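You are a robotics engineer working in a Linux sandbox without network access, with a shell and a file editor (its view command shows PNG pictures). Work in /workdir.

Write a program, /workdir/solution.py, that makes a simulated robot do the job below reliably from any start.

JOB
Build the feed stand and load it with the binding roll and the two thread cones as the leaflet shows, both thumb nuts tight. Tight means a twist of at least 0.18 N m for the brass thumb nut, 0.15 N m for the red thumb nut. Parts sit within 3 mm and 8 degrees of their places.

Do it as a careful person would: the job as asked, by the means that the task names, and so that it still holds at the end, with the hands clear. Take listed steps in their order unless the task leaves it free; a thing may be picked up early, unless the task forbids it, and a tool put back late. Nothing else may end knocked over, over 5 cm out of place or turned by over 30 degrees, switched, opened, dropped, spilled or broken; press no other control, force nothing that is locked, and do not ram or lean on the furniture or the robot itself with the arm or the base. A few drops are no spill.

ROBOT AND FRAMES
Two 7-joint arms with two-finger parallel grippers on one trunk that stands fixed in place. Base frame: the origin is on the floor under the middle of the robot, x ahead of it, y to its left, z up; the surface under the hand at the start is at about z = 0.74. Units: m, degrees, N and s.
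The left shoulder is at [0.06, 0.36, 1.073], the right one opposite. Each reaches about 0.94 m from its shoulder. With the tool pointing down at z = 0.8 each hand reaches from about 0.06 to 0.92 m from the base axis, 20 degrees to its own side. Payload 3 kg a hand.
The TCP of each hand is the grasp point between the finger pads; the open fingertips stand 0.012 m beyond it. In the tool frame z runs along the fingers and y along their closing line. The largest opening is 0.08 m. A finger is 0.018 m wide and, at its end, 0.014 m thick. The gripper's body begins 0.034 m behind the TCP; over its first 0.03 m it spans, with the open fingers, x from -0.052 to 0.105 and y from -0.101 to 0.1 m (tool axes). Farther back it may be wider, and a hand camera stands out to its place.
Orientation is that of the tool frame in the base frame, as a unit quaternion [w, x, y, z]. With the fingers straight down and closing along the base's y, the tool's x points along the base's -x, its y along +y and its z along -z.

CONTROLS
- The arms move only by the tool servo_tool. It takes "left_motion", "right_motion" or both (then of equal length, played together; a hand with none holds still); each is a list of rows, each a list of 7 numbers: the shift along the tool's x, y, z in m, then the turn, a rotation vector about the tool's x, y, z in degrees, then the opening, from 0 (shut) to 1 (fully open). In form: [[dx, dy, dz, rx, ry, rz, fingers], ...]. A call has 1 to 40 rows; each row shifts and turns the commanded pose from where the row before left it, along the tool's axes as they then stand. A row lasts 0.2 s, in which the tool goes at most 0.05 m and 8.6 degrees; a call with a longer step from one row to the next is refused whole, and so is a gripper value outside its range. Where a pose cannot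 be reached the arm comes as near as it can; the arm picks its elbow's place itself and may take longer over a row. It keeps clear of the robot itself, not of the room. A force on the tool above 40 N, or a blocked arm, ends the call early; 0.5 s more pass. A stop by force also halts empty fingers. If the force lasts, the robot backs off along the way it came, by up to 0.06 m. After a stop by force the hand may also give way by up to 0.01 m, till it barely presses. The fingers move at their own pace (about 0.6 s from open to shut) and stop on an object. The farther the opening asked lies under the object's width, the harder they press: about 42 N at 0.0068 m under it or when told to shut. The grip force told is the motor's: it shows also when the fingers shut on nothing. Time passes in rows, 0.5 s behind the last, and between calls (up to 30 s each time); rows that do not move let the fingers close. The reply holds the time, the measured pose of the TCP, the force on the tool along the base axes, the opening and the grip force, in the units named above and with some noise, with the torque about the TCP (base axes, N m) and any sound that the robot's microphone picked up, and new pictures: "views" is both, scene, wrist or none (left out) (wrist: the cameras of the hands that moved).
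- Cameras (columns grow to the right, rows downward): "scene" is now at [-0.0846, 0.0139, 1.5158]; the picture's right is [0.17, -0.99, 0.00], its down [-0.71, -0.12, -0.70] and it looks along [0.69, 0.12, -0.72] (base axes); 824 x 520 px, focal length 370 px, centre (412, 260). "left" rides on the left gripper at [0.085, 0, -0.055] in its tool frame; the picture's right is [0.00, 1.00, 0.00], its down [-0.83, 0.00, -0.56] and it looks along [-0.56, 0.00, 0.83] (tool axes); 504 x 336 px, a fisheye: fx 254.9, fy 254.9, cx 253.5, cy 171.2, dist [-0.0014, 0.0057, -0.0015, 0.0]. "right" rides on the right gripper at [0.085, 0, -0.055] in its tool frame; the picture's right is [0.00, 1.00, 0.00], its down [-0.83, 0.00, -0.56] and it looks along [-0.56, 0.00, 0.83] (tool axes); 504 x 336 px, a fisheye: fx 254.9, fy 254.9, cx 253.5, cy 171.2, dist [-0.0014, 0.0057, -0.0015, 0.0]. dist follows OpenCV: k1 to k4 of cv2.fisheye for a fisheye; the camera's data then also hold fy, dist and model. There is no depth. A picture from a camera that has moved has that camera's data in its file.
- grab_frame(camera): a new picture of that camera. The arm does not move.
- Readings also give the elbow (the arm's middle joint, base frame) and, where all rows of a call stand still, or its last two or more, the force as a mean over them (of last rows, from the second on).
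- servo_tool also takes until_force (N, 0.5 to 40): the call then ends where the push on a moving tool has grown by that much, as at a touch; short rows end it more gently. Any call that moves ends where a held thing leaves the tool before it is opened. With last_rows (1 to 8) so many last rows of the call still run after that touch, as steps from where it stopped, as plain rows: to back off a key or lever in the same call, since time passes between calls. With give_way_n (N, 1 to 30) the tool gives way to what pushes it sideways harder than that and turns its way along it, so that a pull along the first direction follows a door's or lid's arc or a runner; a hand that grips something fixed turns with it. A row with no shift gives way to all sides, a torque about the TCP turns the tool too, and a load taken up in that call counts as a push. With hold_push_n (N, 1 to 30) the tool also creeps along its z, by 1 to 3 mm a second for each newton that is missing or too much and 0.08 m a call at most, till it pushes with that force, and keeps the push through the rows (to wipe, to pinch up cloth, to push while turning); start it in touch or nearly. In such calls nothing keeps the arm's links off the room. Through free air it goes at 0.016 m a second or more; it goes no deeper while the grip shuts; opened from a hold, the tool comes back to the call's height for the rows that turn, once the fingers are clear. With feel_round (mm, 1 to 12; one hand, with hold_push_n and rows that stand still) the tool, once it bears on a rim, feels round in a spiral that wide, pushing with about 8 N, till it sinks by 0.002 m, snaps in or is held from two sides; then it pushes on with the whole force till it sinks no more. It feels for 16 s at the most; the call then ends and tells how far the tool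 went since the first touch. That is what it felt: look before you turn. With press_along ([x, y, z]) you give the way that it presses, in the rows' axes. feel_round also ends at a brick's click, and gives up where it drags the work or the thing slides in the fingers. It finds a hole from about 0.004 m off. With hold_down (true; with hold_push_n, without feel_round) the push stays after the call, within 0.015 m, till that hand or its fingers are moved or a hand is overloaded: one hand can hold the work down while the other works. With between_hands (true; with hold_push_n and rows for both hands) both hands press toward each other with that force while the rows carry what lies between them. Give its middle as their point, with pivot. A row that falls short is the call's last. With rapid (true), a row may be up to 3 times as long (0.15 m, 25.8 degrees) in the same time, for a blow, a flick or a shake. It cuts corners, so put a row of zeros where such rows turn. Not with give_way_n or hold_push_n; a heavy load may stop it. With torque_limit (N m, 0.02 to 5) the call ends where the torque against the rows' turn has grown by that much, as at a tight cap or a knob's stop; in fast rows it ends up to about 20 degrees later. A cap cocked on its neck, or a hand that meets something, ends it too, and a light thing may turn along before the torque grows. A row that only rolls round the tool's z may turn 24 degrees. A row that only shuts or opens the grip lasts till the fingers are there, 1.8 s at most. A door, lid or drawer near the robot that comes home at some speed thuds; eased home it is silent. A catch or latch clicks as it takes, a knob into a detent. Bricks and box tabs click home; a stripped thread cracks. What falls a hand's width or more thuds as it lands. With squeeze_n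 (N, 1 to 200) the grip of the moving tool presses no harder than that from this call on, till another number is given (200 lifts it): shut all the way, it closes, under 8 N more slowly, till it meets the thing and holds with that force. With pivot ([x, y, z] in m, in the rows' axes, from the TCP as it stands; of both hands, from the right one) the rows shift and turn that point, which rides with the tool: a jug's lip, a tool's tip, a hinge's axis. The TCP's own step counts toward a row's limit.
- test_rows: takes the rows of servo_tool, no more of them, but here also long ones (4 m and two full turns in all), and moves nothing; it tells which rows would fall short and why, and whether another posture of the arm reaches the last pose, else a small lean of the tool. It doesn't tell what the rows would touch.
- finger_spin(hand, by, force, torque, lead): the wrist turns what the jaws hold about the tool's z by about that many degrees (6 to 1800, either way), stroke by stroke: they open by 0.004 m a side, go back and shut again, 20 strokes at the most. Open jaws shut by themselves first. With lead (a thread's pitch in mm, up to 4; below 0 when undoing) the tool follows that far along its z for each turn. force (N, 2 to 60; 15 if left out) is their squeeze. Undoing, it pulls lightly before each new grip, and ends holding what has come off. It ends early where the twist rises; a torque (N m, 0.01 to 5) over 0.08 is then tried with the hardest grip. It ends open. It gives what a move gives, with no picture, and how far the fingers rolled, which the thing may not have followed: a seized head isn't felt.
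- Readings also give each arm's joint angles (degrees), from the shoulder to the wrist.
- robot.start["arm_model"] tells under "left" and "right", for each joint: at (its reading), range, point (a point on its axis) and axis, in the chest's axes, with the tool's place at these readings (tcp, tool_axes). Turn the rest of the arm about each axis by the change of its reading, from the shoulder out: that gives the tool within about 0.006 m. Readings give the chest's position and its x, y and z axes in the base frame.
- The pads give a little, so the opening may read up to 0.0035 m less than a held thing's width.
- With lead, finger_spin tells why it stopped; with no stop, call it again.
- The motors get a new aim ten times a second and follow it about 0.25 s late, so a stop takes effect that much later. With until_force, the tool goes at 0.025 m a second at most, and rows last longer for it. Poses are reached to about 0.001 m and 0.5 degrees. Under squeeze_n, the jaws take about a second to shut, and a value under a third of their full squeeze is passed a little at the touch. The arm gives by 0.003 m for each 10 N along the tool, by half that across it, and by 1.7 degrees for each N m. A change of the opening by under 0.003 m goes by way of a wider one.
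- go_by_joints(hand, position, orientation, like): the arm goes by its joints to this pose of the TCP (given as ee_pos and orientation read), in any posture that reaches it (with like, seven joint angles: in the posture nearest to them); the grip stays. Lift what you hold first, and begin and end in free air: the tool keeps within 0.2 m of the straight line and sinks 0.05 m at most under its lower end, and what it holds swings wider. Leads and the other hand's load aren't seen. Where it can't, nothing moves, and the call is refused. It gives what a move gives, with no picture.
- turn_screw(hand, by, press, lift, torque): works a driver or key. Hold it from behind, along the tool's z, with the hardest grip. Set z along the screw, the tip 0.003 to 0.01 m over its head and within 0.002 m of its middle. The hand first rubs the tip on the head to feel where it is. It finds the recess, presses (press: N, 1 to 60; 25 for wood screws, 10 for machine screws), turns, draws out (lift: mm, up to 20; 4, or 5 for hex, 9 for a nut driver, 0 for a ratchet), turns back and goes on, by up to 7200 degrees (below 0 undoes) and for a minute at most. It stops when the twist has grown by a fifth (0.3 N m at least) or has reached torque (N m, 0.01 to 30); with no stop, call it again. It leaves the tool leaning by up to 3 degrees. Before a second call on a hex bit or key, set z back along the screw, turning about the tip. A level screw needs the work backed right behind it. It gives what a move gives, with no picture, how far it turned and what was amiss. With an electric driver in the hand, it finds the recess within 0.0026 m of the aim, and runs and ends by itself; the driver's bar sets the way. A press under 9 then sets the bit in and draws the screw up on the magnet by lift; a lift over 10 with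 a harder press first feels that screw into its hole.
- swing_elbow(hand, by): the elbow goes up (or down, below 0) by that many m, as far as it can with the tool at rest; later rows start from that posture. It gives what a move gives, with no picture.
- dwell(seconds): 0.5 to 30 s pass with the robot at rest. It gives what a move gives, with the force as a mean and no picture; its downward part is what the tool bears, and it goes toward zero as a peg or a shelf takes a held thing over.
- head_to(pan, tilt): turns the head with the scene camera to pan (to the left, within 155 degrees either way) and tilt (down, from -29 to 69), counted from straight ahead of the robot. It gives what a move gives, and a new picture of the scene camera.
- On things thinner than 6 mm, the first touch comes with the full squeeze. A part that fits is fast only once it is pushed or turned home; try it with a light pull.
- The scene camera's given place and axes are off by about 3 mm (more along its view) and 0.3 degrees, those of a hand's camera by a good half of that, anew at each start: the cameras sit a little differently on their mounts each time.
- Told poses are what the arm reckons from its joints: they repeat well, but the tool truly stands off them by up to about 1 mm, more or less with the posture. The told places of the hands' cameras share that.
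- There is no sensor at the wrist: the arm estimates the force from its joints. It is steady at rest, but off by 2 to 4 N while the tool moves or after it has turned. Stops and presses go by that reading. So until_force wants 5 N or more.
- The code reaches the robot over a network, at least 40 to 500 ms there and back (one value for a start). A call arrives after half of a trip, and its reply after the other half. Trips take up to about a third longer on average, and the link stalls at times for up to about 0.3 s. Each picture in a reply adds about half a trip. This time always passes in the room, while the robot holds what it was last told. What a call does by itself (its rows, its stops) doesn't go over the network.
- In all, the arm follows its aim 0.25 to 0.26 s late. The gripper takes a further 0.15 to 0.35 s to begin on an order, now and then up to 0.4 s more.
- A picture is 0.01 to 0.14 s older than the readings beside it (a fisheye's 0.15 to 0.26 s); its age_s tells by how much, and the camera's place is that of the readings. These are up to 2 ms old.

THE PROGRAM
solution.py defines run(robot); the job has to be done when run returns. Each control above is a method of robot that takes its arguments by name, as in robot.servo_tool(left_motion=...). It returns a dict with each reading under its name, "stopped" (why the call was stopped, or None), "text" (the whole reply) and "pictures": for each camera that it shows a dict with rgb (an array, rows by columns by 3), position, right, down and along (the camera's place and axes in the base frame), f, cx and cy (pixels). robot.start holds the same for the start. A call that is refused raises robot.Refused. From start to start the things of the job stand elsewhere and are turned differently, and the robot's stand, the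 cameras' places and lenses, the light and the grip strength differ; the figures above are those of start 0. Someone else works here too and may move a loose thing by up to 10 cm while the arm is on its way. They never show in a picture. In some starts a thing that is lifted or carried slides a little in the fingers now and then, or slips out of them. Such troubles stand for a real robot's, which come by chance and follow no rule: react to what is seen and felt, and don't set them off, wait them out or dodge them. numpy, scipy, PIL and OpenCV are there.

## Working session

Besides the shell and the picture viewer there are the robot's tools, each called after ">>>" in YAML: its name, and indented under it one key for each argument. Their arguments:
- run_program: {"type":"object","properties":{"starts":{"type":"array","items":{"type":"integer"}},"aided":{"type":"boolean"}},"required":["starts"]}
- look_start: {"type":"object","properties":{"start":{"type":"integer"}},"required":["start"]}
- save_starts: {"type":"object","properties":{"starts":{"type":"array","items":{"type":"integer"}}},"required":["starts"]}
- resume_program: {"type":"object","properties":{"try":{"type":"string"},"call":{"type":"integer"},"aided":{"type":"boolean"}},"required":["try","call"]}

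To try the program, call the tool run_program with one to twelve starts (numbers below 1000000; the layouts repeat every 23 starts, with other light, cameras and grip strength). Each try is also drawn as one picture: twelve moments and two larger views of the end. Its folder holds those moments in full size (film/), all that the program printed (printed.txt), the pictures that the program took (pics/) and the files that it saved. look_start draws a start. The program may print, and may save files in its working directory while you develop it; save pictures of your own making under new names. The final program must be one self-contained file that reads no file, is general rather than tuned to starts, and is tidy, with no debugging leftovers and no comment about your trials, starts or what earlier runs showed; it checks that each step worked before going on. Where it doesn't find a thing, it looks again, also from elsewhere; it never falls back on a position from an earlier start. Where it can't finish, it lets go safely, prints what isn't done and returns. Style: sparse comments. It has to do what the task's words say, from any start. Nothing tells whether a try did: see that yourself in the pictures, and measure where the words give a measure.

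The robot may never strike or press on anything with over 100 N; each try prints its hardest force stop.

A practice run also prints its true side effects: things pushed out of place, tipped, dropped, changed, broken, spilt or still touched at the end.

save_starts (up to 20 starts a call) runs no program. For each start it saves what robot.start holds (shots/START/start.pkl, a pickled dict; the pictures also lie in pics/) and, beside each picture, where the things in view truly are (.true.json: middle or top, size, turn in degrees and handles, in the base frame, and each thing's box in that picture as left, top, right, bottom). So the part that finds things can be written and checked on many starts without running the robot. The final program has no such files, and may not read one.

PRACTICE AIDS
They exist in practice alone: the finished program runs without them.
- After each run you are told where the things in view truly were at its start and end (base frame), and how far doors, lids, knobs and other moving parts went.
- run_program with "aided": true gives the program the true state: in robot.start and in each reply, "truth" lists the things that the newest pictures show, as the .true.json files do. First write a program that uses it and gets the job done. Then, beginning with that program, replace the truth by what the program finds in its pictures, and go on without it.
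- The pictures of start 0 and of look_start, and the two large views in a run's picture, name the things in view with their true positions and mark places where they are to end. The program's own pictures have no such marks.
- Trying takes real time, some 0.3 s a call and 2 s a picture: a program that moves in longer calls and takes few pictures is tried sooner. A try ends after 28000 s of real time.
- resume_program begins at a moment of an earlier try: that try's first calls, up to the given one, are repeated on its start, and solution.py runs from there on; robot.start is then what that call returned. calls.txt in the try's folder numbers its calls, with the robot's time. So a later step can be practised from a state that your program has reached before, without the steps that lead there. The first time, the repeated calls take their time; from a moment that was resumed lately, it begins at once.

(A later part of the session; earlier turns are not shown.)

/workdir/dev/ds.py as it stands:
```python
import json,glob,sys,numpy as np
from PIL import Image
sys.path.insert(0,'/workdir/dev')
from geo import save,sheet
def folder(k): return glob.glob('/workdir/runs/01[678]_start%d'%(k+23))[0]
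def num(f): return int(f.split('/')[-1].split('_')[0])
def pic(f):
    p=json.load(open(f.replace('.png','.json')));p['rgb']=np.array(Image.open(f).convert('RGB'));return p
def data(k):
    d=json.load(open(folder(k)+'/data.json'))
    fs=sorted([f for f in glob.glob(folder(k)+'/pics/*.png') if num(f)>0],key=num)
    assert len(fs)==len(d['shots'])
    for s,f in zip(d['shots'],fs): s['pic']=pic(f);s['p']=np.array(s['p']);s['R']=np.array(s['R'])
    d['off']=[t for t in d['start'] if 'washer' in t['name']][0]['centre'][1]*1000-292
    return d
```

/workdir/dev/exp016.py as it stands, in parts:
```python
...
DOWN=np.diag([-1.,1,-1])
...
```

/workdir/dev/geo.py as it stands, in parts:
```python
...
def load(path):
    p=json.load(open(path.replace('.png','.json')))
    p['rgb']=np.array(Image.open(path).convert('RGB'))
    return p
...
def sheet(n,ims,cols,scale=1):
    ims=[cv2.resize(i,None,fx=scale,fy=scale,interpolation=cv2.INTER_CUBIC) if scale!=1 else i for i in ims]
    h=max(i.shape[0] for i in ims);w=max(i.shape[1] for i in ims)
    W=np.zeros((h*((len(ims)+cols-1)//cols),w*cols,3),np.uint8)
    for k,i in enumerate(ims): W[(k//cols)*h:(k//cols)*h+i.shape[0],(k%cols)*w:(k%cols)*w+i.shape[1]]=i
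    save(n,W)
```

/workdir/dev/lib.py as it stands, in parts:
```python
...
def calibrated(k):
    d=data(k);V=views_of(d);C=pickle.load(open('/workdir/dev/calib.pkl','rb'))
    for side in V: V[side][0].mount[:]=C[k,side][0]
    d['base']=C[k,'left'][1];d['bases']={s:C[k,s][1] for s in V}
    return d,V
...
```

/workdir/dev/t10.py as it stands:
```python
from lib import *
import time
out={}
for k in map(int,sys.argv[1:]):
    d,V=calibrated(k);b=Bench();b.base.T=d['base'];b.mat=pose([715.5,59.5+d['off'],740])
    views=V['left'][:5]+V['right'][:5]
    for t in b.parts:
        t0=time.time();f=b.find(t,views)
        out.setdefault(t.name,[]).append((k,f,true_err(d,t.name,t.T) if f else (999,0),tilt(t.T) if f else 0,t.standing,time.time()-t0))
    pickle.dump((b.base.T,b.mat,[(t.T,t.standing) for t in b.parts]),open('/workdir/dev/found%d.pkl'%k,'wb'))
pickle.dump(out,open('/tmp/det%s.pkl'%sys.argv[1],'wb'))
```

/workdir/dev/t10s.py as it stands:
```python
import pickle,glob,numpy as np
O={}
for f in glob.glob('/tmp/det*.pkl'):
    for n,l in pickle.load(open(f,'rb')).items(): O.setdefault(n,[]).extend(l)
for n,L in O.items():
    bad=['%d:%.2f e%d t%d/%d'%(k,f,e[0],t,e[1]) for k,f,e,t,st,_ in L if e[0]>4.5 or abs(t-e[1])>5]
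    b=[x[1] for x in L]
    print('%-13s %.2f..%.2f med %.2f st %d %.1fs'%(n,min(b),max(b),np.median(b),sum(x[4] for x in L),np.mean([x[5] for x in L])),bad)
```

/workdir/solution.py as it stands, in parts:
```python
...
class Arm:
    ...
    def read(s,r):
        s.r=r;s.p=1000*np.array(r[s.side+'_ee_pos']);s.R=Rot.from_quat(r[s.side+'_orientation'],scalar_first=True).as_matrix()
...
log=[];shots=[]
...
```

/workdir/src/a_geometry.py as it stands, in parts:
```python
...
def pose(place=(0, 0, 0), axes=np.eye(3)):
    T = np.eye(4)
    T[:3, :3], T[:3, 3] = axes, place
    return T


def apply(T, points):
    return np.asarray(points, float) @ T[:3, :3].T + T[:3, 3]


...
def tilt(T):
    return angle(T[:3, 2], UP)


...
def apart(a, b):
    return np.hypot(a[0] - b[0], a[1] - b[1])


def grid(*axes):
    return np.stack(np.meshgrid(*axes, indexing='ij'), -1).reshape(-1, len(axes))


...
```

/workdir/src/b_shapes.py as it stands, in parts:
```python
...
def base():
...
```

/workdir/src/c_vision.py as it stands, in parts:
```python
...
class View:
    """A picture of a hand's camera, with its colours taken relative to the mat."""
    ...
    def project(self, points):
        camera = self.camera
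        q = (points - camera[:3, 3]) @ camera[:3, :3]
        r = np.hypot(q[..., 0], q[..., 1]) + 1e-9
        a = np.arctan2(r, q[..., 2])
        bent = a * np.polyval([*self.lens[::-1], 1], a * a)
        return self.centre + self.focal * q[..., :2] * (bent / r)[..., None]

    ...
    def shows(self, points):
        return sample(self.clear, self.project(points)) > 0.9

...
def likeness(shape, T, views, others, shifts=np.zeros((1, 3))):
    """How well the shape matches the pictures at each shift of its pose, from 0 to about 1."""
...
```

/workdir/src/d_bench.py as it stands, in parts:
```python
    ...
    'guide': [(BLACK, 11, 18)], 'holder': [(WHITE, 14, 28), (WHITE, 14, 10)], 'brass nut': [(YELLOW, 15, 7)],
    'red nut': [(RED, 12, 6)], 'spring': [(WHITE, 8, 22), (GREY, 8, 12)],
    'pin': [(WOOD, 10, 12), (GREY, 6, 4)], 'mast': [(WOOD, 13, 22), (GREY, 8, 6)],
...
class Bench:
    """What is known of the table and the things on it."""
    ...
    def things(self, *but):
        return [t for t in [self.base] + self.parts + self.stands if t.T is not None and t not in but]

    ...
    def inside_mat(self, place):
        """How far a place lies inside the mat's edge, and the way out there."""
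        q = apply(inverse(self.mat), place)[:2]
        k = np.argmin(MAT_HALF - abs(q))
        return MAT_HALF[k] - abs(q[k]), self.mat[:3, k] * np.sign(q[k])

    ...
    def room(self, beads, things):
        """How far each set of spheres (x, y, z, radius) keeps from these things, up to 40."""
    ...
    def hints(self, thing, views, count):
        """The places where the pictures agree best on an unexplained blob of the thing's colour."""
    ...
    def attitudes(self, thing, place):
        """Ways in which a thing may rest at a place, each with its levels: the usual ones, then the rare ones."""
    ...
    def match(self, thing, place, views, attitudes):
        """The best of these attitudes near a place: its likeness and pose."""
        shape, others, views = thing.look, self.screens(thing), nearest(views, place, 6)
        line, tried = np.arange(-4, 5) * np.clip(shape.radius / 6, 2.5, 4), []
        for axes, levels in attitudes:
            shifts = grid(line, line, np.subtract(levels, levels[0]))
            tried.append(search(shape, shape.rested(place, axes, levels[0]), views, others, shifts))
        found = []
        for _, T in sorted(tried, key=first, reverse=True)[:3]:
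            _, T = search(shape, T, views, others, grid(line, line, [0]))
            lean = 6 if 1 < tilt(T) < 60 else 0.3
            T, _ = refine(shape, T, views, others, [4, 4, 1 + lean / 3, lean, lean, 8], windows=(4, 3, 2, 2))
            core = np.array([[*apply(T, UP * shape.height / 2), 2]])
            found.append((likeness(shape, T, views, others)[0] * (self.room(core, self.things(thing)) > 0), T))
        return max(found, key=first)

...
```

```bash
cd /workdir; cat dev/exp009.py; cat dev/geo.py | head -80
```

```text
import numpy as np
from scipy.spatial.transform import Rotation as Rot
DOWN=np.array([[-1.,0,0],[0,1,0],[0,0,-1]])
def Rz(a): return Rot.from_euler('z',a,degrees=True).as_matrix()
def Ry(a): return Rot.from_euler('y',a,degrees=True).as_matrix()
def Rx(a): return Rot.from_euler('x',a,degrees=True).as_matrix()
def q2R(q): return Rot.from_quat([q[1],q[2],q[3],q[0]]).as_matrix()
class Arm:
    def __init__(s,robot,side):
        s.robot=robot;s.side=side;s.r=robot.start;s.sync();s.g=min(1,s.r[side+'_opening']/0.08)
    def sync(s):
        s.p=np.array(s.r[s.side+'_ee_pos']);s.R=q2R(s.r[s.side+'_orientation'])
    def rows(s,p,R,g,step=0.04,turn=8):
        p=np.array(p,float)
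        rv=Rot.from_matrix(s.R.T@R).as_rotvec(degrees=True)
        n=int(max(1,np.ceil(np.linalg.norm(p-s.p)/step),np.ceil(np.linalg.norm(rv)/turn)))
        out=[];Rc=s.R;dR=Rot.from_rotvec(rv/n,degrees=True).as_matrix()
        for i in range(n):
            out.append([float(v) for v in [*(Rc.T@(p-s.p)/n),*(rv/n),g]]);Rc=Rc@dR
        s.g=g
        return out
    def go(s,p=None,R=None,g=None,step=0.04,turn=8,views='none',hold=0,**kw):
        p=s.p if p is None else np.array(p);R=s.R if R is None else R
        rows=s.rows(p,R,s.g if g is None else g,step,turn)
        rows+=[[0,0,0,0,0,0,s.g]]*hold
        while rows:
            s.r=s.robot.servo_tool(**{s.side+'_motion':rows[:40]},views=views if len(rows)<=40 else 'none',**kw);rows=rows[40:]
            if s.r['stopped']:
                print('stopped',s.r['stopped']);break
        s.sync()
        return s.r
    def say(s,p,R):
        print(s.side,s.r['time_s'],'err',((s.p-p)*1000).round(1),Rot.from_matrix(s.R@R.T).as_rotvec(degrees=True).round(2),s.r[s.side+'_joint angles'],s.r[s.side+'_ft_force'],s.r[s.side+'_elbow'],s.r[s.side+'_opening'])
    def cam(s,c,R,**kw):
        return s.go(np.array(c)-R@np.array([0.085,0,-0.055]),R,**kw)
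    def shot(s):
        return s.robot.grab_frame(camera=s.side)
def short(A,tag):
    r=A.r;s=A.side
    print(tag,r['time_s'],(A.p*1000).round(1),'F',r[s+'_ft_force'],'w',r[s+'_opening'],r[s+'_grasp_force'],[l for l in r['text'].split('\n') if not l.split(':')[0].startswith(('time','left_','right_','chest','head')) and 'joints allow' not in l])
def truth(r,name):
    print('   ',[(t['centre'],t['tilt'],t['foot_top_z']) for t in r.get('truth',[]) if name in t['name']])
def run(robot):
    L=Arm(robot,'left');R=Arm(robot,'right')
    off=[t for t in robot.start['truth'] if 'washer' in t['name']][0]['centre'][1]*1000-292
    six=off<-10
    E={'left':[-.3,-1.1,-.7] if six else [-1.26,.87,0],'right':[-1.15,.55,-.7]}
    def go(A,p,yaw=0,g=None,tilt=0,**k):
        A.go((np.array(p,float)+E[A.side])/1000,Rz(yaw)@Ry(-tilt)@DOWN if abs(yaw)<170 else Ry(-tilt)@Rz(yaw)@DOWN,g=None if g is None else g/80,**k)
    def pick(A,p,w,H=880,yaw=0,sq=20,tilt=0):
        go(A,[p[0],p[1],H],yaw,w,tilt);go(A,[p[0],p[1],p[2]+20],yaw,tilt=tilt,hold=1);go(A,p,yaw,tilt=tilt,step=0.01,hold=1);A.shot()
        A.go(g=0,squeeze_n=sq,hold=3);short(A,'grip')
        go(A,[p[0],p[1],p[2]+25],yaw,tilt=tilt,step=0.01);go(A,[p[0],p[1],H],yaw,tilt=tilt,hold=1);A.shot()
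    def place(A,p,z0,w,name,H=880,yaw=0,tilt=0,F=8):
        go(A,[p[0],p[1],H],yaw,tilt=tilt);go(A,[p[0],p[1],z0+4],yaw,tilt=tilt,hold=1);go(A,[p[0],p[1],z0],yaw,tilt=tilt,hold=2);truth(A.shot(),name)
        go(A,p,yaw,tilt=tilt,step=0.004,until_force=F);short(A,name)
        if w is None: return
        A.go(g=w/80,hold=3);A.go([A.p[0],A.p[1],H/1000],hold=1);truth(A.shot(),name)
    B=np.array([695,60+off])
    if six:
        R.go([0.5,-0.4,1.1]);S=B+[0,100]
        pick(L,[593,245,780],40);place(L,[*(B+[-55,30]),778],822,35,'roller')
        pick(L,[720,242,769],70);place(L,[*S,808],850,65,'washer')
        pick(L,[753,429,768.5],60,yaw=0);place(L,[*S,808],858,55,'white')
        pick(L,[820-33*np.cos(np.radians(-20)),248-33*np.sin(np.radians(-20)),777],36,yaw=70,sq=40)
        c=S+Rz(70)[:2,:2]@[-13.5,33]
        place(L,[*c,807],870,34,'roll',yaw=70,H=890)
        go(L,[*(S+Rz(70)[:2,:2]@[-70,0]),890],70,60);go(L,[*(S+Rz(70)[:2,:2]@[-70,0]),801],70,hold=1);truth(L.shot(),'roll')
        go(L,[*(S+Rz(70)[:2,:2]@[-44,0]),801],70,step=0.003,until_force=7);short(L,'push')
        go(L,[*(S+Rz(70)[:2,:2]@[-55,0]),801],70);go(L,[*(S+Rz(70)[:2,:2]@[-55,0]),880],70,hold=1);truth(L.shot(),'roll')
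        pick(L,[590,363,768.5],55);place(L,[*S,808],858,50,'yellow')
        pick(L,[653,272,775],35,sq=10);place(L,[*S,822],856,30,'spring')
        pick(L,[566.3,121.1,767],50);place(L,[*S,840],857,None,'spring',F=6)
        for i in range(3):
            L.r=robot.finger_spin(hand='left',by=720,force=15,torque=0.25,lead=1.25);L.sync();short(L,'spin');truth(L.shot(),'spring')
        go(L,[*S,900],g=80,hold=1);L.shot()
    else:
        L.go([0.5,0.3,1.1]);P=[B+[-18,-22],B+[-18,-120]]
        for y,s in zip((-155,-207),P):
            pick(R,[593,y,822],30,H=940,yaw=90 );place(R,[*s,828],856,25,'pin',H=940,yaw=90)
        for y,s in zip((-168,-256),P):
            pick(R,[825+10,y,770],78,H=900,tilt=0);place(R,[*s,820],862,72,'plate',H=900)
        for y,s in zip((-168,-256),P):
            pick(R,[747,y,770],70,H=900,sq=10);place(R,[*s,820],862,66,'pad',H=900)
        for q,s in zip(((555,27),(648,-335)),P):
            pick(R,[*q,786],50,H=920,yaw=90 if q[1]<0 else 0);place(R,[*s,825],888,45,'holder',H=920,yaw=90)
        for q,s in zip(((777,-366,832),(655,-420,820)),P):
            pick(R,q,60,H=990,yaw=0);place(R,[*s,870],934,55,'cone',H=990,yaw=0)
        pick(R,[844,-338,910],35,H=1075,sq=40);place(R,[*(B+[46.5,-71]),912],955,30,'xx',H=1075,F=12)
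        go(R,[600,-300,1100],g=80)
        go(L,[700,250,1050],-90);go(L,[800,181,1000],-179.99,tilt=18)
        pick(L,[863.5,181,782],36,H=860,yaw=-179.99,tilt=18)
        go(L,[800,181,1000],-179.99,tilt=18)
        place(L,[*(B+[46.5,-71]),930],970,36,'xx',H=1000,yaw=-179.99,tilt=18,F=10)
import json, pickle, numpy as np, cv2
from PIL import Image
def load(path):
    p=json.load(open(path.replace('.png','.json')))
    p['rgb']=np.array(Image.open(path).convert('RGB'))
    return p
def axes(p):
    R=np.array([p['right'],p['down'],p['along']],float)
    u,_,vt=np.linalg.svd(R); return u@vt
def project(p,P):
    P=np.asarray(P,float)
    q=(P-np.asarray(p['position']))@axes(p).T
    if p.get('model')=='fisheye':
        r=np.hypot(q[...,0],q[...,1]); th=np.arctan2(r,q[...,2]); k=p['dist']
        t2=th*th
        d=th*(1+t2*(k[0]+t2*(k[1]+t2*(k[2]+t2*k[3]))))/np.maximum(r,1e-9)
        return np.stack([p['cx']+p['f']*d*q[...,0],p['cy']+p['fy']*d*q[...,1]],-1)
    return np.stack([p['cx']+p['f']*q[...,0]/q[...,2],p['cy']+p['f']*q[...,1]/q[...,2]],-1)
def ray(p,uv):
    uv=np.asarray(uv,float)
    x=(uv[...,0]-p['cx'])/p['f']; y=(uv[...,1]-p['cy'])/p.get('fy',p['f'])
    if p.get('model')=='fisheye':
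        d=np.hypot(x,y); th=d.copy(); k=p['dist']
        for _ in range(6):
            t2=th*th; th=d/(1+t2*(k[0]+t2*(k[1]+t2*(k[2]+t2*k[3]))))
        s=np.sin(th)/np.maximum(d,1e-9)
        v=np.stack([x*s,y*s,np.cos(th)],-1)
    else:
        v=np.stack([x,y,np.ones_like(x)],-1); v/=np.linalg.norm(v,axis=-1,keepdims=True)
    return v@axes(p)
def onz(p,uv,z):
    r=ray(p,uv); o=np.asarray(p['position'])
    return o+r*((z-o[2])/r[...,2])[...,None]
def tri(obs):
    A=np.zeros((3,3));b=np.zeros(3)
    for p,uv in obs:
        r=ray(p,uv);M=np.eye(3)-np.outer(r,r);A+=M;b+=M@np.asarray(p['position'])
    X=np.linalg.solve(A,b)
    return X,[np.round(project(p,X)-uv,1).tolist() for p,uv in obs]
def plane(p,o,u,v,w,h,res):
    a,b=np.meshgrid(np.arange(int(w/res))*res,np.arange(int(h/res))*res)
    P=np.asarray(o)+a[...,None]*np.asarray(u)+b[...,None]*np.asarray(v)
    m=project(p,P).astype(np.float32)
    return cv2.remap(p['rgb'],m[...,0],m[...,1],cv2.INTER_CUBIC)
def top(p,z,x0,x1,y0,y1,res):
    return plane(p,[x1,y1,z],[0,-1,0],[-1,0,0],y1-y0,x1-x0,res)
def save(n,im): Image.fromarray(np.ascontiguousarray(im)).save('/workdir/pics/'+n+'.png')
def sheet(n,ims,cols,scale=1):
    ims=[cv2.resize(i,None,fx=scale,fy=scale,interpolation=cv2.INTER_CUBIC) if scale!=1 else i for i in ims]
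    h=max(i.shape[0] for i in ims);w=max(i.shape[1] for i in ims)
    W=np.zeros((h*((len(ims)+cols-1)//cols),w*cols,3),np.uint8)
    for k,i in enumerate(ims): W[(k//cols)*h:(k//cols)*h+i.shape[0],(k%cols)*w:(k%cols)*w+i.shape[1]]=i
    save(n,W)
```

View /workdir/start0/pics/000_scene.png

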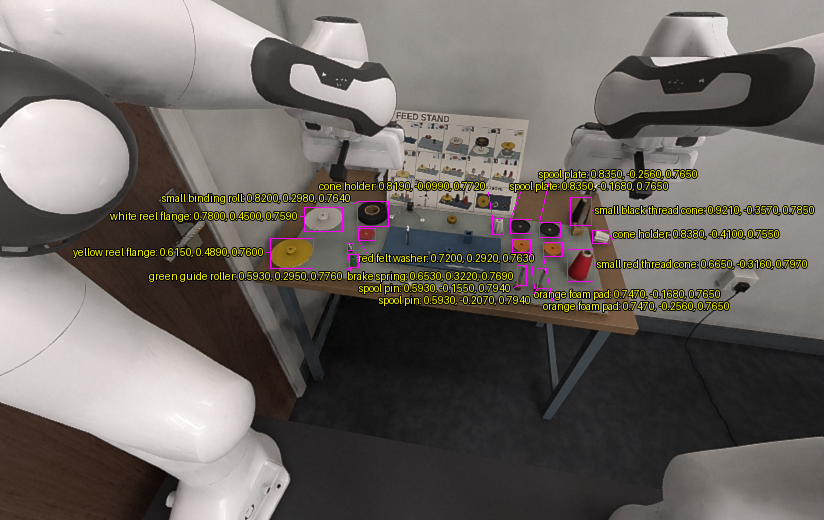

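```bash
cd /workdir/dev; cat > t14.py <<'EOF'
from lib import *
ims=[]
for k in (0,3,6,9,12):
    d,V=calibrated(k)
    t=[t for t in d['start'] if 'spring' in t['name']][0]
    if k==0: print(t)
    c=1000*np.array(t['centre']);T=pose(c-UP*8)
    sh=SHAPES['spring']+SHAPES['peg']
    for i in (0,1,2,3,5,9):
        v=V['left'][i]
        box=apply(T,grid([-14,14],[-14,14],[-10,20]))
        if not v.shows(c[None])[0]: ims.append(np.zeros((160,160,3),np.uint8));continue
        uv=v.project(box);cc=(uv.min(0)+uv.max(0))/2;h=(uv.max(0)-uv.min(0)).max()/2+3;kk=80/h
        M=np.array([[-kk,0,80+kk*cc[0]],[0,-kk,80+kk*cc[1]]])
        ims.append(cv2.warpAffine((255*(v.rgb/255.)**0.7).astype(np.uint8),M,(160,160),flags=cv2.INTER_CUBIC))
sheet('spr',ims,6)
EOF
python t14.py; ls /workdir/runs/005_start6/pics | head -50
```

```text
{'name': 'brake spring', 'centre': [0.653, 0.322, 0.769], 'size': [0.016, 0.016, 0.016], 'yaw': -90.0, 'tilt': 0, 'foot_top_z': [0.761, 0.777]}
000_left.json
000_left.png
000_right.json
000_right.png
000_scene.json
000_scene.png
003_left.json
003_left.png
006_left.json
006_left.png
008_left.json
008_left.png
010_left.json
010_left.png
013_left.json
013_left.png
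015_left.json
015_left.png
017_left.json
017_left.png
021_left.json
021_left.png
023_left.json
023_left.png
026_left.json
026_left.png
028_left.json
028_left.png
030_left.json
030_left.png
033_left.json
033_left.png
035_left.json
035_left.png
038_left.json
038_left.png
040_left.json
040_left.png
042_left.json
042_left.png
045_left.json
045_left.png
047_left.json
047_left.png
049_left.json
049_left.png
052_left.json
052_left.png
056_right.json
056_right.png
```

View /workdir/pics/spr.png

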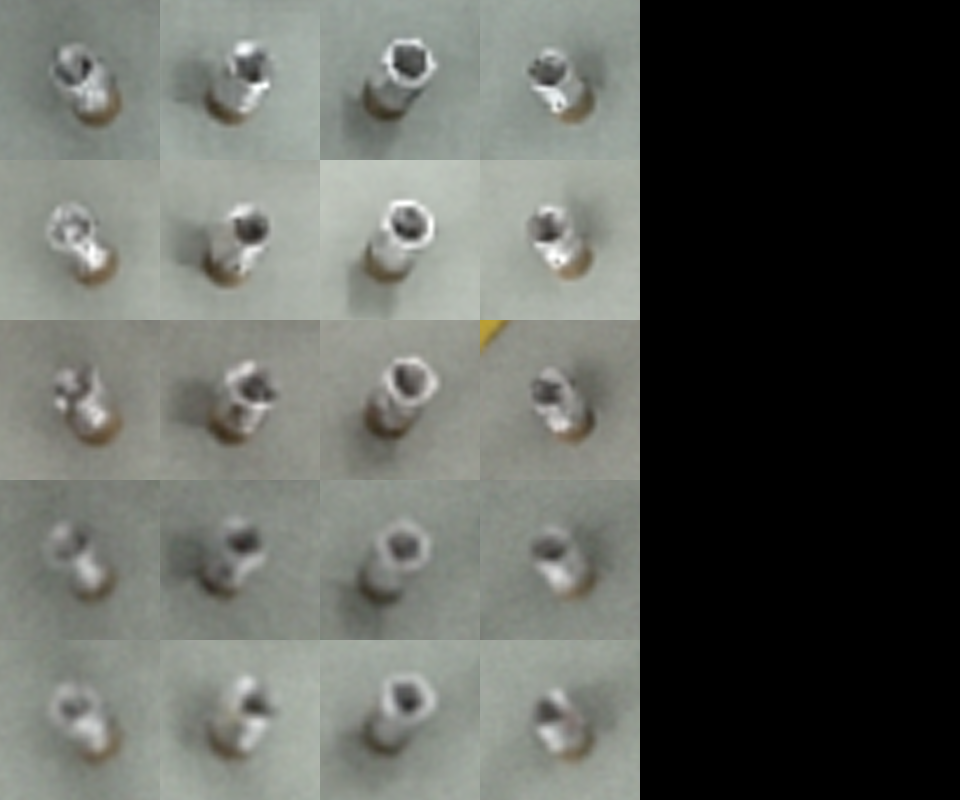

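```bash
cd /workdir/dev; cat > t15.py <<'EOF'
from lib import *
for k in range(23):
    b,m,P=pickle.load(open('found%d.pkl'%k,'rb'))
    T,st=P[-1]
    print(k,(apply(inverse(m),T[:3,3])).round(0) if T is not None else None,st,round(tilt(T)) if T is not None else '',end=' | ')
EOF
python t15.py; cat > t16.py <<'EOF'
from lib import *
ims=[]
for f in sorted(glob.glob('/workdir/runs/005_start6/pics/*_left.png'))+sorted(glob.glob('/workdir/runs/009_start6/pics/*_left.png')):
    p=pic(f)
    v=View(p,pose([0,0,3000],DOWN),80,np.eye(4))
    c=np.array([653,272,769.]);dist=np.linalg.norm(v.eye-c)
    uv=v.project(c[None])[0]
    if dist<190 and 20<uv[0]<480 and 20<uv[1]<316:
        box=c+grid([-14,14],[-14,14],[-18,12])
        uv=v.project(box);cc=(uv.min(0)+uv.max(0))/2;h=(uv.max(0)-uv.min(0)).max()/2+3;kk=120/h
        M=np.array([[-kk,0,120+kk*cc[0]],[0,-kk,120+kk*cc[1]]])
        ims.append(cv2.warpAffine((255*(p['rgb']/255.)**0.7).astype(np.uint8),M,(240,240),flags=cv2.INTER_CUBIC));print(f,round(dist))
sheet('spr',ims[:12],4)
EOF
python t16.py
```

```text
0 [-63. 262.  21.] True 0 | 1 [-173.   60.   22.] True 0 | 2 [-174.   60.   21.] True 0 | 3 [-174.  -40.   21.] True 0 | 4 [-142.    7.   21.] True 0 | 5 [-173.   65.   21.] True 0 | 6 [-63. 261.  21.] True 0 | 7 [-64. 262.  22.] True 0 | 8 [-173.  -56.   21.] True 0 | 9 [-174.    4.   21.] True 0 | 10 [-173.   62.   21.] True 0 | 11 [-165.  -45.   21.] True 0 | 12 [-164.   71.   21.] True 0 | 13 [181. 220.  -2.] False 0 | 14 [-174.   61.   21.] True 0 | 15 [-162.  -22.    1.] False 8 | 16 [-64. 263.  21.] True 0 | 17 [-64. 261.  21.] True 0 | 18 [-174.   59.   22.] True 0 | 19 [-175.  -59.   21.] True 0 | 20 [-176.   65.   20.] True 0 | 21 [-137.   66.   22.] True 0 | 22 [-169.  -23.   21.] True 0 | /workdir/runs/005_start6/pics/035_left.png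 137
/workdir/runs/005_start6/pics/038_left.png 183
/workdir/runs/009_start6/pics/006_left.png 162
/workdir/runs/009_start6/pics/025_left.png 66
/workdir/runs/009_start6/pics/030_left.png 170
/workdir/runs/009_start6/pics/092_left.png 182
/workdir/runs/009_start6/pics/111_left.png 105
/workdir/runs/009_start6/pics/116_left.png 187
```

View /workdir/pics/spr.png

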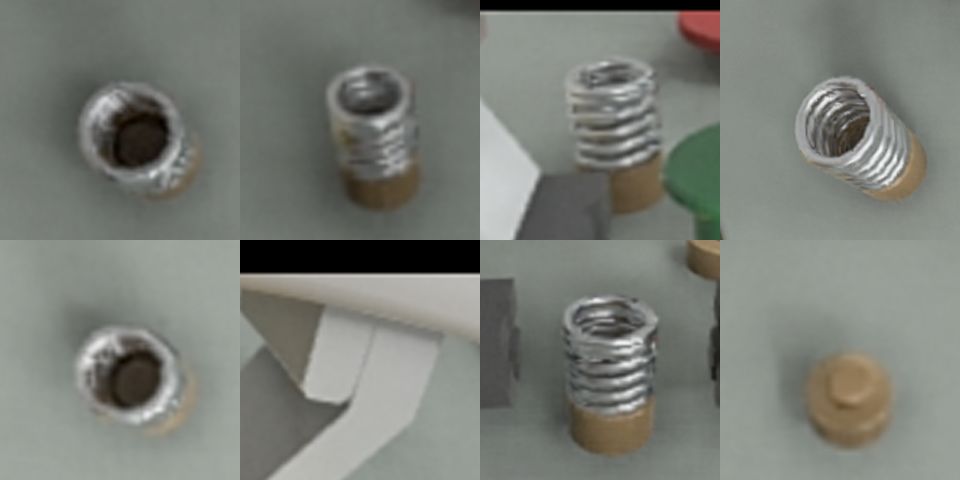

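```bash
cd /workdir/dev; cat > t17.py <<'EOF'
from lib import *
def bench_of(k):
    b=Bench();b.base.T,b.mat,P=pickle.load(open('found%d.pkl'%k,'rb'))
    for t,(T,st) in zip(b.parts,P): t.T,t.standing=T,st
    return b
if __name__=='__main__':
  for k in map(int,sys.argv[1:]):
    d,V=calibrated(k);b=bench_of(k);t=b.parts[-1];t.T=None;t.standing=True
    views=V['left'][:5]+V['right'][:5];c=np.array([653,322+d['off'],769])
    out=[]
    for cue in ((WHITE,8,22),(GREY,8,12),(GREY,8,20),(WOOD,8,4)):
        CUES['spring']=[cue]
        H=list(b.hints(t,views,8));r=[i for i,h in enumerate(H) if apart(h,c)<10]
        out.append(r[0] if r else -1)
    s,T=b.match(t,c,views,b.attitudes(t,c)[0])
    print(k,out,round(s,2),round(apart(T[:3,3],c),1))
EOF
export OMP_NUM_THREADS=1; python t17.py $(seq 0 11) > /tmp/a & python t17.py $(seq 12 22) > /tmp/b; wait; cat /tmp/a /tmp/b
```

```text
0 [3, -1, -1, 0] 0.8 1.1
1 [5, -1, -1, 0] 0.75 1.4
2 [-1, -1, -1, 0] 0.77 1.1
3 [6, -1, -1, 0] 0.77 0.4
4 [-1, -1, -1, 0] 0.68 1.1
5 [7, -1, -1, 0] 0.66 0.9
6 [2, -1, -1, 0] 0.79 1.3
7 [3, -1, -1, 0] 0.71 1.7
8 [6, -1, -1, 0] 0.62 0.8
9 [5, -1, -1, 0] 0.57 1.6
10 [4, -1, -1, 0] 0.56 1.2
11 [5, -1, -1, 0] 0.65 0.4
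12 [5, -1, -1, 0] 0.64 1.6
13 [5, -1, -1, 0] 0.8 1.5
14 [6, -1, -1, 0] 0.62 1.3
15 [5, -1, -1, 0] 0.77 1.4
16 [3, -1, -1, 0] 0.74 1.1
17 [3, -1, -1, 0] 0.63 1.9
18 [5, -1, -1, 0] 0.63 1.5
19 [-1, -1, -1, 0] 0.57 1.2
20 [-1, -1, -1, 0] 0.55 1.1
21 [4, -1, -1, 0] 0.66 0.4
22 [7, -1, -1, 0] 0.66 1.2
```

```bash
cd /workdir; cat dev/nut2.py; ls runs; for r in 013 014; do echo == $r; cat runs/${r}_*/printed.txt | cut -c1-220 | head -70; done
```

```text
from nut1 import *
fs=sorted(glob.glob('runs/015_start6/pics/*_left.png'),key=num)[-17:]
S=[]
for k,f in enumerate(fs):
    p=load(f)
    p,x,ims=measure(f,dict(x=693.2,y=104.8,z=[845.3,844.5][k] if k<2 else 844.3,r=14,rh=5,X=694,Y=106,R=58.6,rb=15))
    a=np.radians(np.arange(200,280,0.125));zz=np.linspace(1,-7,40)
    P=np.stack([x['x']+15.3*np.cos(a)[None]+0*zz[:,None],x['y']+15.3*np.sin(a)[None]+0*zz[:,None],x['z']+zz[:,None]+0*a[None]],-1)/1000
    m=project(p,P).astype(np.float32)
    s=cv2.remap(p['rgb'],m[...,0],m[...,1],cv2.INTER_CUBIC);S.append(s)
    g=s[22:36].astype(float);g=(g[...,0]/g[...,1]).mean(0);g-=g.mean()
    print(k,round(x['z'],2),np.round(np.degrees(np.angle((g*np.hanning(len(g))*np.exp(18j*a)).sum()))/18,1))
S=np.concatenate(S);save('a',cv2.resize((255*(S/255.)**0.6).astype(np.uint8),None,fx=1,fy=1))
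003_start3
004_start6
005_start6
006_start6
007_start6
008_start1
008_start16
008_start5
008_start6
009_start1
009_start6
010_start6
011_start6
012_start6
013_start6
014_start6
015_start6
016_start23
017_start24
017_start25
017_start26
017_start27
017_start28
017_start29
017_start30
017_start31
017_start32
017_start33
017_start34
018_start35
018_start36
018_start37
018_start38
018_start39
018_start40
018_start41
018_start42
018_start43
018_start44
018_start45
== 013
240 166.4 [695.5 109.6 850.5] F [-1.2, 4.4, 1.7] w 0.0306 38.0 []
    240 held (np.float64(-0.13), np.float64(0.02)) free (np.float64(0.0), np.float64(0.03))
480 212.2 [694.4 109.5 849.7] F [-1.9, -2.3, 1.0] w 0.0306 38.0 []
    480 held (np.float64(-0.06), np.float64(0.03)) free (np.float64(-0.06), np.float64(0.03))
720 259.0 [694.9 109.6 848.5] F [1.7, 1.0, 1.2] w 0.0306 37.6 []
    720 held (np.float64(-0.06), np.float64(0.01)) free (np.float64(-0.08), np.float64(0.04))
960 306.2 [695.  109.8 848.5] F [-0.3, 0.5, 3.4] w 0.0306 38.0 []
    960 held (np.float64(-0.11), np.float64(0.03)) free (np.float64(-0.1), np.float64(0.03))
1200 354.8 [694.5 109.7 847.5] F [-2.8, 1.1, 1.3] w 0.0306 38.2 []
    1200 held (np.float64(0.08), np.float64(0.05)) free (np.float64(0.06), np.float64(0.02))
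1440 400.7 [695.5 109.8 846.5] F [-1.6, 2.6, 1.7] w 0.0306 37.9 []
    1440 held (np.float64(-0.07), np.float64(0.09)) free (np.float64(0.08), np.float64(0.04))
1680 450.1 [695.  109.7 845.6] F [-0.1, 2.0, 2.6] w 0.0306 38.1 []
    1680 held (np.float64(-0.08), np.float64(0.08)) free (np.float64(-0.13), np.float64(0.05))
1920 496.4 [694.1 109.7 844.8] F [-3.1, -1.1, 1.6] w 0.0306 38.3 []
    1920 held (np.float64(-0.05), np.float64(0.07)) free (np.float64(-0.08), np.float64(0.03))
2064 541.9 [695.  110.3 843.9] F [1.0, -1.1, 1.8] w 0.0306 38.0 []
    2064 held (np.float64(0.01), np.float64(0.08)) free (np.float64(-0.04), np.float64(0.05))
2208 583.7 [695.  110.6 844.6] F [-2.5, 2.4, 3.5] w 0.0308 38.0 []
    2208 held (np.float64(-0.26), np.float64(0.18)) free (np.float64(-0.08), np.float64(0.05))
2352 625.3 [694.9 110.4 844.7] F [5.1, -1.0, 1.9] w 0.0315 38.0 []
    2352 held (np.float64(0.01), np.float64(0.14)) free (np.float64(0.12), np.float64(0.03))
2496 668.0 [694.9 109.1 842.6] F [0.0, -1.0, 1.4] w 0.0315 38.2 []
    2496 held (np.float64(-0.07), np.float64(0.1)) free (np.float64(-0.06), np.float64(0.06))
2640 709.6 [695.1 110.5 842.8] F [0.1, 2.2, 2.2] w 0.0315 37.8 []
    2640 held (np.float64(-0.02), np.float64(0.11)) free (np.float64(-0.02), np.float64(0.05))
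2784 751.4 [695.9 111.3 842.9] F [2.8, 2.0, 1.3] w 0.0313 38.5 []
    2784 held (np.float64(-0.02), np.float64(0.1)) free (np.float64(-0.14), np.float64(0.05))
2928 793.2 [697.  110.7 842.2] F [3.7, 2.1, 1.4] w 0.0313 37.4 []
    2928 held (np.float64(-0.02), np.float64(0.1)) free (np.float64(-0.05), np.float64(0.07))
3072 834.9 [696.8 111.  841. ] F [1.8, 4.0, 2.1] w 0.0311 37.0 []
    3072 held (np.float64(0.16), np.float64(0.13)) free (np.float64(0.05), np.float64(0.02))
3216 876.0 [693.6 111.7 839.6] F [-1.5, -3.0, 0.8] w 0.0315 38.0 ['stops so far: 1, the hardest at 40 N', 'stopped in row 3 (left hand): the force on the tool passed its limit at 40 N (the readings are from after the sto
['stops so far: 1, the hardest at 40 N']
['stops so far: 1, the hardest at 40 N']
['stops so far: 1, the hardest at 40 N']
['stops so far: 1, the hardest at 40 N']
['stops so far: 1, the hardest at 40 N']
['stops so far: 1, the hardest at 40 N']
['stops so far: 1, the hardest at 40 N']
['stops so far: 1, the hardest at 40 N']
['stops so far: 1, the hardest at 40 N']
['stops so far: 1, the hardest at 40 N']
['stops so far: 1, the hardest at 40 N']
['stops so far: 1, the hardest at 40 N']
['stops so far: 1, the hardest at 40 N']
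['stops so far: 1, the hardest at 40 N']
['stops so far: 1, the hardest at 40 N']
['stops so far: 1, the hardest at 40 N']
['stops so far: 1, the hardest at 40 N']
['stops so far: 1, the hardest at 40 N']
['stops so far: 1, the hardest at 40 N']
['stops so far: 1, the hardest at 40 N']
['stops so far: 1, the hardest at 40 N']
['stops so far: 1, the hardest at 40 N']
['stops so far: 1, the hardest at 40 N']
['stops so far: 1, the hardest at 40 N']
['stops so far: 1, the hardest at 40 N']
['stops so far: 1, the hardest at 40 N']
['stops so far: 1, the hardest at 40 N']
['stops so far: 1, the hardest at 40 N']
['stops so far: 1, the hardest at 40 N']
['stops so far: 1, the hardest at 40 N']
['stops so far: 1, the hardest at 40 N']
['stops so far: 1, the hardest at 40 N']
    3216 held (np.float64(-0.09), np.float64(0.11)) free (np.float64(0.02), np.float64(0.04))
3360 917.6 [696.4 111.3 838.8] F [2.4, 3.1, 1.7] w 0.0308 38.3 ['stops so far: 1, the hardest at 40 N']
['stops so far: 1, the hardest at 40 N']
['stops so far: 1, the hardest at 40 N']
['stops so far: 1, the hardest at 40 N']
== 014
240 167.1 [695.4 109.7 851. ] F [-2.0, 6.7, 0.8] w 0.0308 11.2 []
480 184.2 [694.5 109.6 849.5] F [-4.0, 3.0, 2.1] w 0.0308 11.3 []
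720 201.3 [695.2 109.6 848.7] F [3.3, 1.9, 2.7] w 0.0308 10.3 []
960 219.4 [694.4 109.8 848.9] F [2.8, 3.9, 3.6] w 0.0308 11.6 []
1200 238.0 [695.  109.7 847.8] F [1.5, 3.8, 2.2] w 0.0308 11.1 []
1440 256.5 [695.1 109.8 846.9] F [1.4, 3.2, 1.5] w 0.0308 10.9 []
1680 274.1 [693.8 109.6 845.5] F [-1.0, 0.7, 3.5] w 0.0308 11.2 []
  sq 200 lim 0.1 rate 2 turned 1.7 True m -0.15 0.12 []
  sq 200 lim 0.15 rate 2 turned 11.8 True m -0.11 0.0 []
  sq 200 lim 0.2 rate 2 turned 12.9 True m 0.02 0.05 []
  sq 200 lim 0.3 rate 2 turned 29.6 False m 0.15 -0.09 []
1920 333.9 [694.8 109.8 845.4] F [0.2, 3.3, 2.6] w 0.0311 10.4 []
2160 351.7 [694.8 109.5 845.3] F [-0.9, 3.7, 2.1] w 0.0317 13.3 []
2400 368.5 [695.3 110.  843.9] F [3.2, 3.8, 3.7] w 0.0308 10.2 []
  sq 10 lim 0.1 rate 2 turned 1.3 True m -0.14 -0.06 []
  sq 10 lim 0.2 rate 2 turned 29.8 False m -0.02 0.01 []
  sq 10 lim 0.3 rate 2 turned 29.6 False m 0.19 0.14 []
  sq 10 lim 0.4 rate 2 turned 30.2 False m 0.18 -0.24 []
  sq 10 lim 0.5 rate 2 turned 29.6 False m -0.12 0.11 []
  sq 10 lim 0.7 rate 2 turned 29.6 False m -0.14 0.1 []
  sq 10 lim 1.0 rate 2 turned 29.8 False m 0.04 0.36 []
  sq 20 lim 0.1 rate 2 turned 0.5 True m 0.29 -0.13 []
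  sq 20 lim 0.2 rate 2 turned 19.5 True m -0.17 0.16 []
  sq 20 lim 0.3 rate 2 turned 4.3 True m 0.02 0.04 []
  sq 20 lim 0.4 rate 2 turned 27.5 True m -0.05 0.15 []
  sq 20 lim 0.5 rate 2 turned 19.5 True m -0.04 0.21 []
  sq 20 lim 0.7 rate 2 turned 29.8 False m 0.21 0.34 []
  sq 20 lim 1.0 rate 2 turned 29.8 False m 0.25 -0.09 []
  sq 200 lim 0.1 rate 2 turned 0.1 True m -0.17 -0.12 []
  sq 200 lim 0.2 rate 2 turned 0.2 True m 0.17 -0.24 []
  sq 200 lim 0.3 rate 2 turned 1.3 True m -0.15 0.0 []
  sq 200 lim 0.4 rate 2 turned 1.1 True m 0.3 -0.28 []
  sq 200 lim 0.5 rate 2 turned 29.6 False m 0.15 0.14 []
  sq 200 lim 0.7 rate 2 turned 25.5 True m -0.14 0.0 []
  sq 200 lim 1.0 rate 2 turned 29.1 False m 0.2 0.29 []
```

```bash
cd /workdir; cat runs/015_start6/printed.txt | cut -c1-200 | head -50; ls runs/015_start6; tail -30 runs/015_start6/calls.txt | cut -c1-260; cd dev; cat > t18.py <<'EOF'
from lib import *
for k in range(23):
    b,m,P=pickle.load(open('found%d.pkl'%k,'rb'))
    print(k,'off%+d'%round(m[1,3]-59.5),' '.join('%s(%d,%d%s)'%(n.replace(' flange','F').replace(' cone','C').replace(' nut','N')[:7],T[0,3],T[1,3],' t%d'%tilt(T) if tilt(T)>3 else '') for n,(T,st) in zip(KIT,P) if n not in STANDS))
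EOF
python t18.py
```

```text
sq 4 370.3 [694.2 110.1 844.2] F [-1.6, 2.2, 1.4] w 0.032 5.4 []
sq 4 384.5 [695.  109.9 843.4] F [0.2, -2.4, 1.1] w 0.032 5.7 []
sq 7 399.4 [695.4 109.8 844.1] F [0.3, -1.8, 0.8] w 0.0317 8.3 []
sq 10 413.2 [695.7 109.7 843.6] F [-0.7, -5.0, 0.3] w 0.0317 11.9 []
sq 14 427.1 [695.6 109.9 843.4] F [0.9, -5.5, 0.0] w 0.0317 14.8 []
sq 18 440.9 [695.3 109.9 844.3] F [-1.0, -0.6, 0.8] w 0.0317 18.6 []
sq 24 454.1 [694.9 110.  844.1] F [0.3, -5.2, 0.0] w 0.0315 23.2 []
sq 30 467.7 [694.7 110.1 843.8] F [-1.0, -2.2, 1.3] w 0.0315 31.8 []
sq 200 480.7 [695.4 110.  844.5] F [-0.5, -2.1, 0.8] w 0.0311 38.0 []
sq 200 493.6 [694.9 110.  843.9] F [0.1, -1.7, 0.4] w 0.0311 38.2 []
sq 200 506.7 [695.2 109.9 844.4] F [-0.3, -1.7, 1.6] w 0.0308 37.6 []
10 11.7 [-0.9, (848.0, 3.2), (847.9, 7.6), (845.7, 7.3), (843.3, 7.7), (842.1, 9.1)]
20 19.1 [-0.1, (849.0, 2.5), (848.9, 6.2), (848.2, 8.7), (846.4, 11.5), (844.6, 12.9)]
200 37.8 [-0.9, (847.9, 4.1), (847.9, 8.7), (847.8, 11.5), (847.8, 15.0), (847.7, 18.8)]
calls.txt
film
film.png
pics
printed.txt
solution.py
277 523.0 s servo_tool
278 525.6 s servo_tool
279 527.9 s servo_tool
280 530.2 s servo_tool
281 531.5 s servo_tool
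282 531.8 s grab_frame
283 533.1 s servo_tool
284 536.2 s servo_tool
285 537.1 s servo_tool
286 538.1 s servo_tool
287 539.0 s servo_tool
288 539.9 s servo_tool
289 540.8 s servo_tool
290 543.7 s servo_tool
291 546.0 s servo_tool
292 548.3 s servo_tool
293 549.6 s servo_tool
294 549.8 s grab_frame
295 551.2 s servo_tool
296 553.7 s servo_tool
297 554.6 s servo_tool
298 555.5 s servo_tool
299 556.5 s servo_tool
300 557.4 s servo_tool
301 558.3 s servo_tool
302 560.4 s servo_tool
303 562.7 s servo_tool
304 565.0 s servo_tool
305 566.3 s servo_tool
306 566.5 s grab_frame
0 off+0 yellowF(614,488) whiteF(778,449) roll(820,297) redC(665,-317) blackC(921,-358) holder(819,-100) holder(842,-393 t96) brassN(836,42) redN(596,-362)
1 off+0 yellowF(637,498 t12) whiteF(789,484) roll(820,297) redC(654,-421) blackC(777,-367) holder(555,25) holder(647,-336) brassN(653,266) redN(573,-66)
2 off-50 yellowF(649,386) whiteF(839,454 t11) roll(819,247) redC(695,-473) blackC(563,-150) holder(595,-386) holder(594,-456) brassN(540,251 t49) redN(826,-132)
3 off+50 yellowF(656,512) whiteF(836,508) roll(819,348) redC(758,-289) blackC(838,-358) holder(686,-313) holder(907,-144) brassN(538,390 t39) redN(757,-389)
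4 off+50 yellowF(630,522) whiteF(800,472) roll(821,348) redC(761,-359) blackC(663,-360) holder(928,-147) holder(564,-208 t3) brassN(581,120) redN(555,-126)
5 off+0 yellowF(601,445) whiteF(804,483) roll(876,342) redC(790,-367) blackC(698,-357) holder(644,-158) holder(567,-263) brassN(772,360) redN(600,-388 t38)
6 off-50 yellowF(588,361) whiteF(752,427) roll(819,246) redC(674,-239) blackC(629,-427) holder(829,-6) holder(859,-468) brassN(565,119) redN(535,-269 t35)
7 off+0 yellowF(591,452) whiteF(803,448) roll(819,298) redC(697,-421) blackC(911,-199) holder(775,-334) holder(932,-265) brassN(845,89) redN(603,-332)
8 off+0 yellowF(725,474) whiteF(884,475 t11) roll(820,299) redC(747,-416) blackC(591,-261) holder(840,-28) holder(799,-339) brassN(847,56) redN(641,-414)
9 off+0 yellowF(582,487) whiteF(811,510 t10) roll(821,299) redC(769,-368) blackC(647,-378) holder(824,-96) holder(549,-11) brassN(580,218) redN(882,-346)
10 off-50 yellowF(607,392) whiteF(830,462 t10) roll(820,251) redC(940,-353) blackC(672,-424) holder(581,-425) holder(752,-450) brassN(652,219) redN(627,-353)
11 off+0 yellowF(648,486) whiteF(840,454) roll(821,299) redC(656,-315) blackC(684,-406) holder(574,21) holder(871,-425) brassN(558,342) redN(553,-233)
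12 off+0 yellowF(604,482) whiteF(875,429) roll(820,297) redC(751,-411) blackC(606,-352) holder(555,-50) holder(938,-363) brassN(548,158) redN(761,-315)
13 off+0 yellowF(607,504 t11) whiteF(783,475) roll(819,297) redC(792,-334) blackC(608,-363) holder(894,-202 t24) holder(817,-419) brassN(575,114) redN(844,-109)
14 off+0 yellowF(596,497) whiteF(869,487) roll(820,298) redC(570,-320) blackC(683,-377) holder(670,-224) holder(561,-250) brassN(811,60) redN(549,-49)
15 off+0 yellowF(633,447) whiteF(784,465) roll(819,299) redC(666,-189) blackC(568,-371) holder(584,-22) holder(934,-392 t96) brassN(570,107) redN(637,-389 t21)
16 off+50 yellowF(622,497) whiteF(811,536) roll(819,348) redC(555,-228) blackC(924,-188) holder(627,-326) holder(659,-256) brassN(549,116) redN(784,-379)
17 off+0 yellowF(650,420) whiteF(832,505 t11) roll(818,297) redC(780,-423) blackC(921,-300) holder(676,-266) holder(609,-353) brassN(686,514 t9) redN(794,-347)
18 off+0 yellowF(595,473) whiteF(860,449) roll(819,297) redC(680,-379) blackC(828,-419 t3) holder(853,-88) holder(902,-352 t96) brassN(722,497) redN(671,-308)
19 off+50 yellowF(586,487) whiteF(855,498) roll(819,348) redC(654,-372) blackC(863,-373) holder(559,-31) holder(740,-303 t4) brassN(538,171 t40) redN(549,-260)
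20 off-50 yellowF(610,413) whiteF(838,444) roll(819,248) redC(895,-472 t5) blackC(654,-205) holder(813,-112) holder(925,-371) brassN(582,17) redN(768,-396)
21 off+0 yellowF(603,439) whiteF(826,491) roll(820,298) redC(808,-406) blackC(576,-287) holder(555,-45) holder(926,-298) brassN(585,129) redN(595,-372)
22 off+0 yellowF(630,486) whiteF(872,479) roll(819,297) redC(672,-406) blackC(563,-306) holder(935,-345) holder(573,54) brassN(568,153) redN(554,-236 t3)
```

```bash
cd /workdir; python - <<'EOF'
import re
p='src/d_bench.py';s=open(p).read()
s=s.replace("'spring': [(WHITE, 8, 22), (GREY, 8, 12)],","'spring': [(WOOD, 8, 4), (WHITE, 8, 8), (GREY, 8, 8)],")
s=s.replace("""            found.append((likeness(shape, T, views, others)[0] * (self.room(core, self.things(thing)) > 0), T))""",
"""            possible = self.room(core, self.things(thing)) > 0 and (self.inside_mat(T[:3, 3])[0] > 10 or not thing.standing)
            found.append((likeness(shape, T, views, others)[0] * possible, T))""")
open(p,'w').write(s)
EOF
cd dev; export OMP_NUM_THREADS=1; rm -f /tmp/det*.pkl; python t10.py $(seq 0 11) & python t10.py $(seq 12 22); wait; python t10s.py
```

```text
yellow flange 0.83..0.89 med 0.87 st 0 0.5s []
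white flange  0.79..0.90 med 0.85 st 0 0.5s []
roll          0.90..0.96 med 0.93 st 0 0.4s []
red cone      0.79..1.02 med 0.97 st 0 1.7s ['20:0.79 e2 t5/0']
pad           0.95..1.04 med 1.00 st 46 0.4s []
washer        1.07..1.12 med 1.11 st 23 0.4s []
plate         0.68..0.81 med 0.77 st 46 0.5s []
mast          0.75..0.87 med 0.83 st 23 0.6s []
black cone    0.82..0.96 med 0.94 st 0 0.8s []
roller        0.81..0.88 med 0.84 st 23 0.4s []
guide         0.85..0.95 med 0.90 st 23 0.8s ['10:0.86 e4 t0/0']
holder        0.70..0.98 med 0.80 st 0 1.5s []
brass nut     0.81..1.00 med 0.92 st 0 0.5s ['17:0.81 e-1 t9/0', '19:0.83 e-1 t40/0', '2:1.00 e-1 t49/0', '3:0.92 e-1 t39/0']
red nut       0.81..1.05 med 0.98 st 0 0.6s ['15:0.99 e-1 t21/0', '5:1.04 e-1 t38/0', '6:1.02 e-1 t35/0']
pin           0.82..0.92 med 0.88 st 46 0.5s []
spring        0.55..0.80 med 0.66 st 23 0.9s []
```

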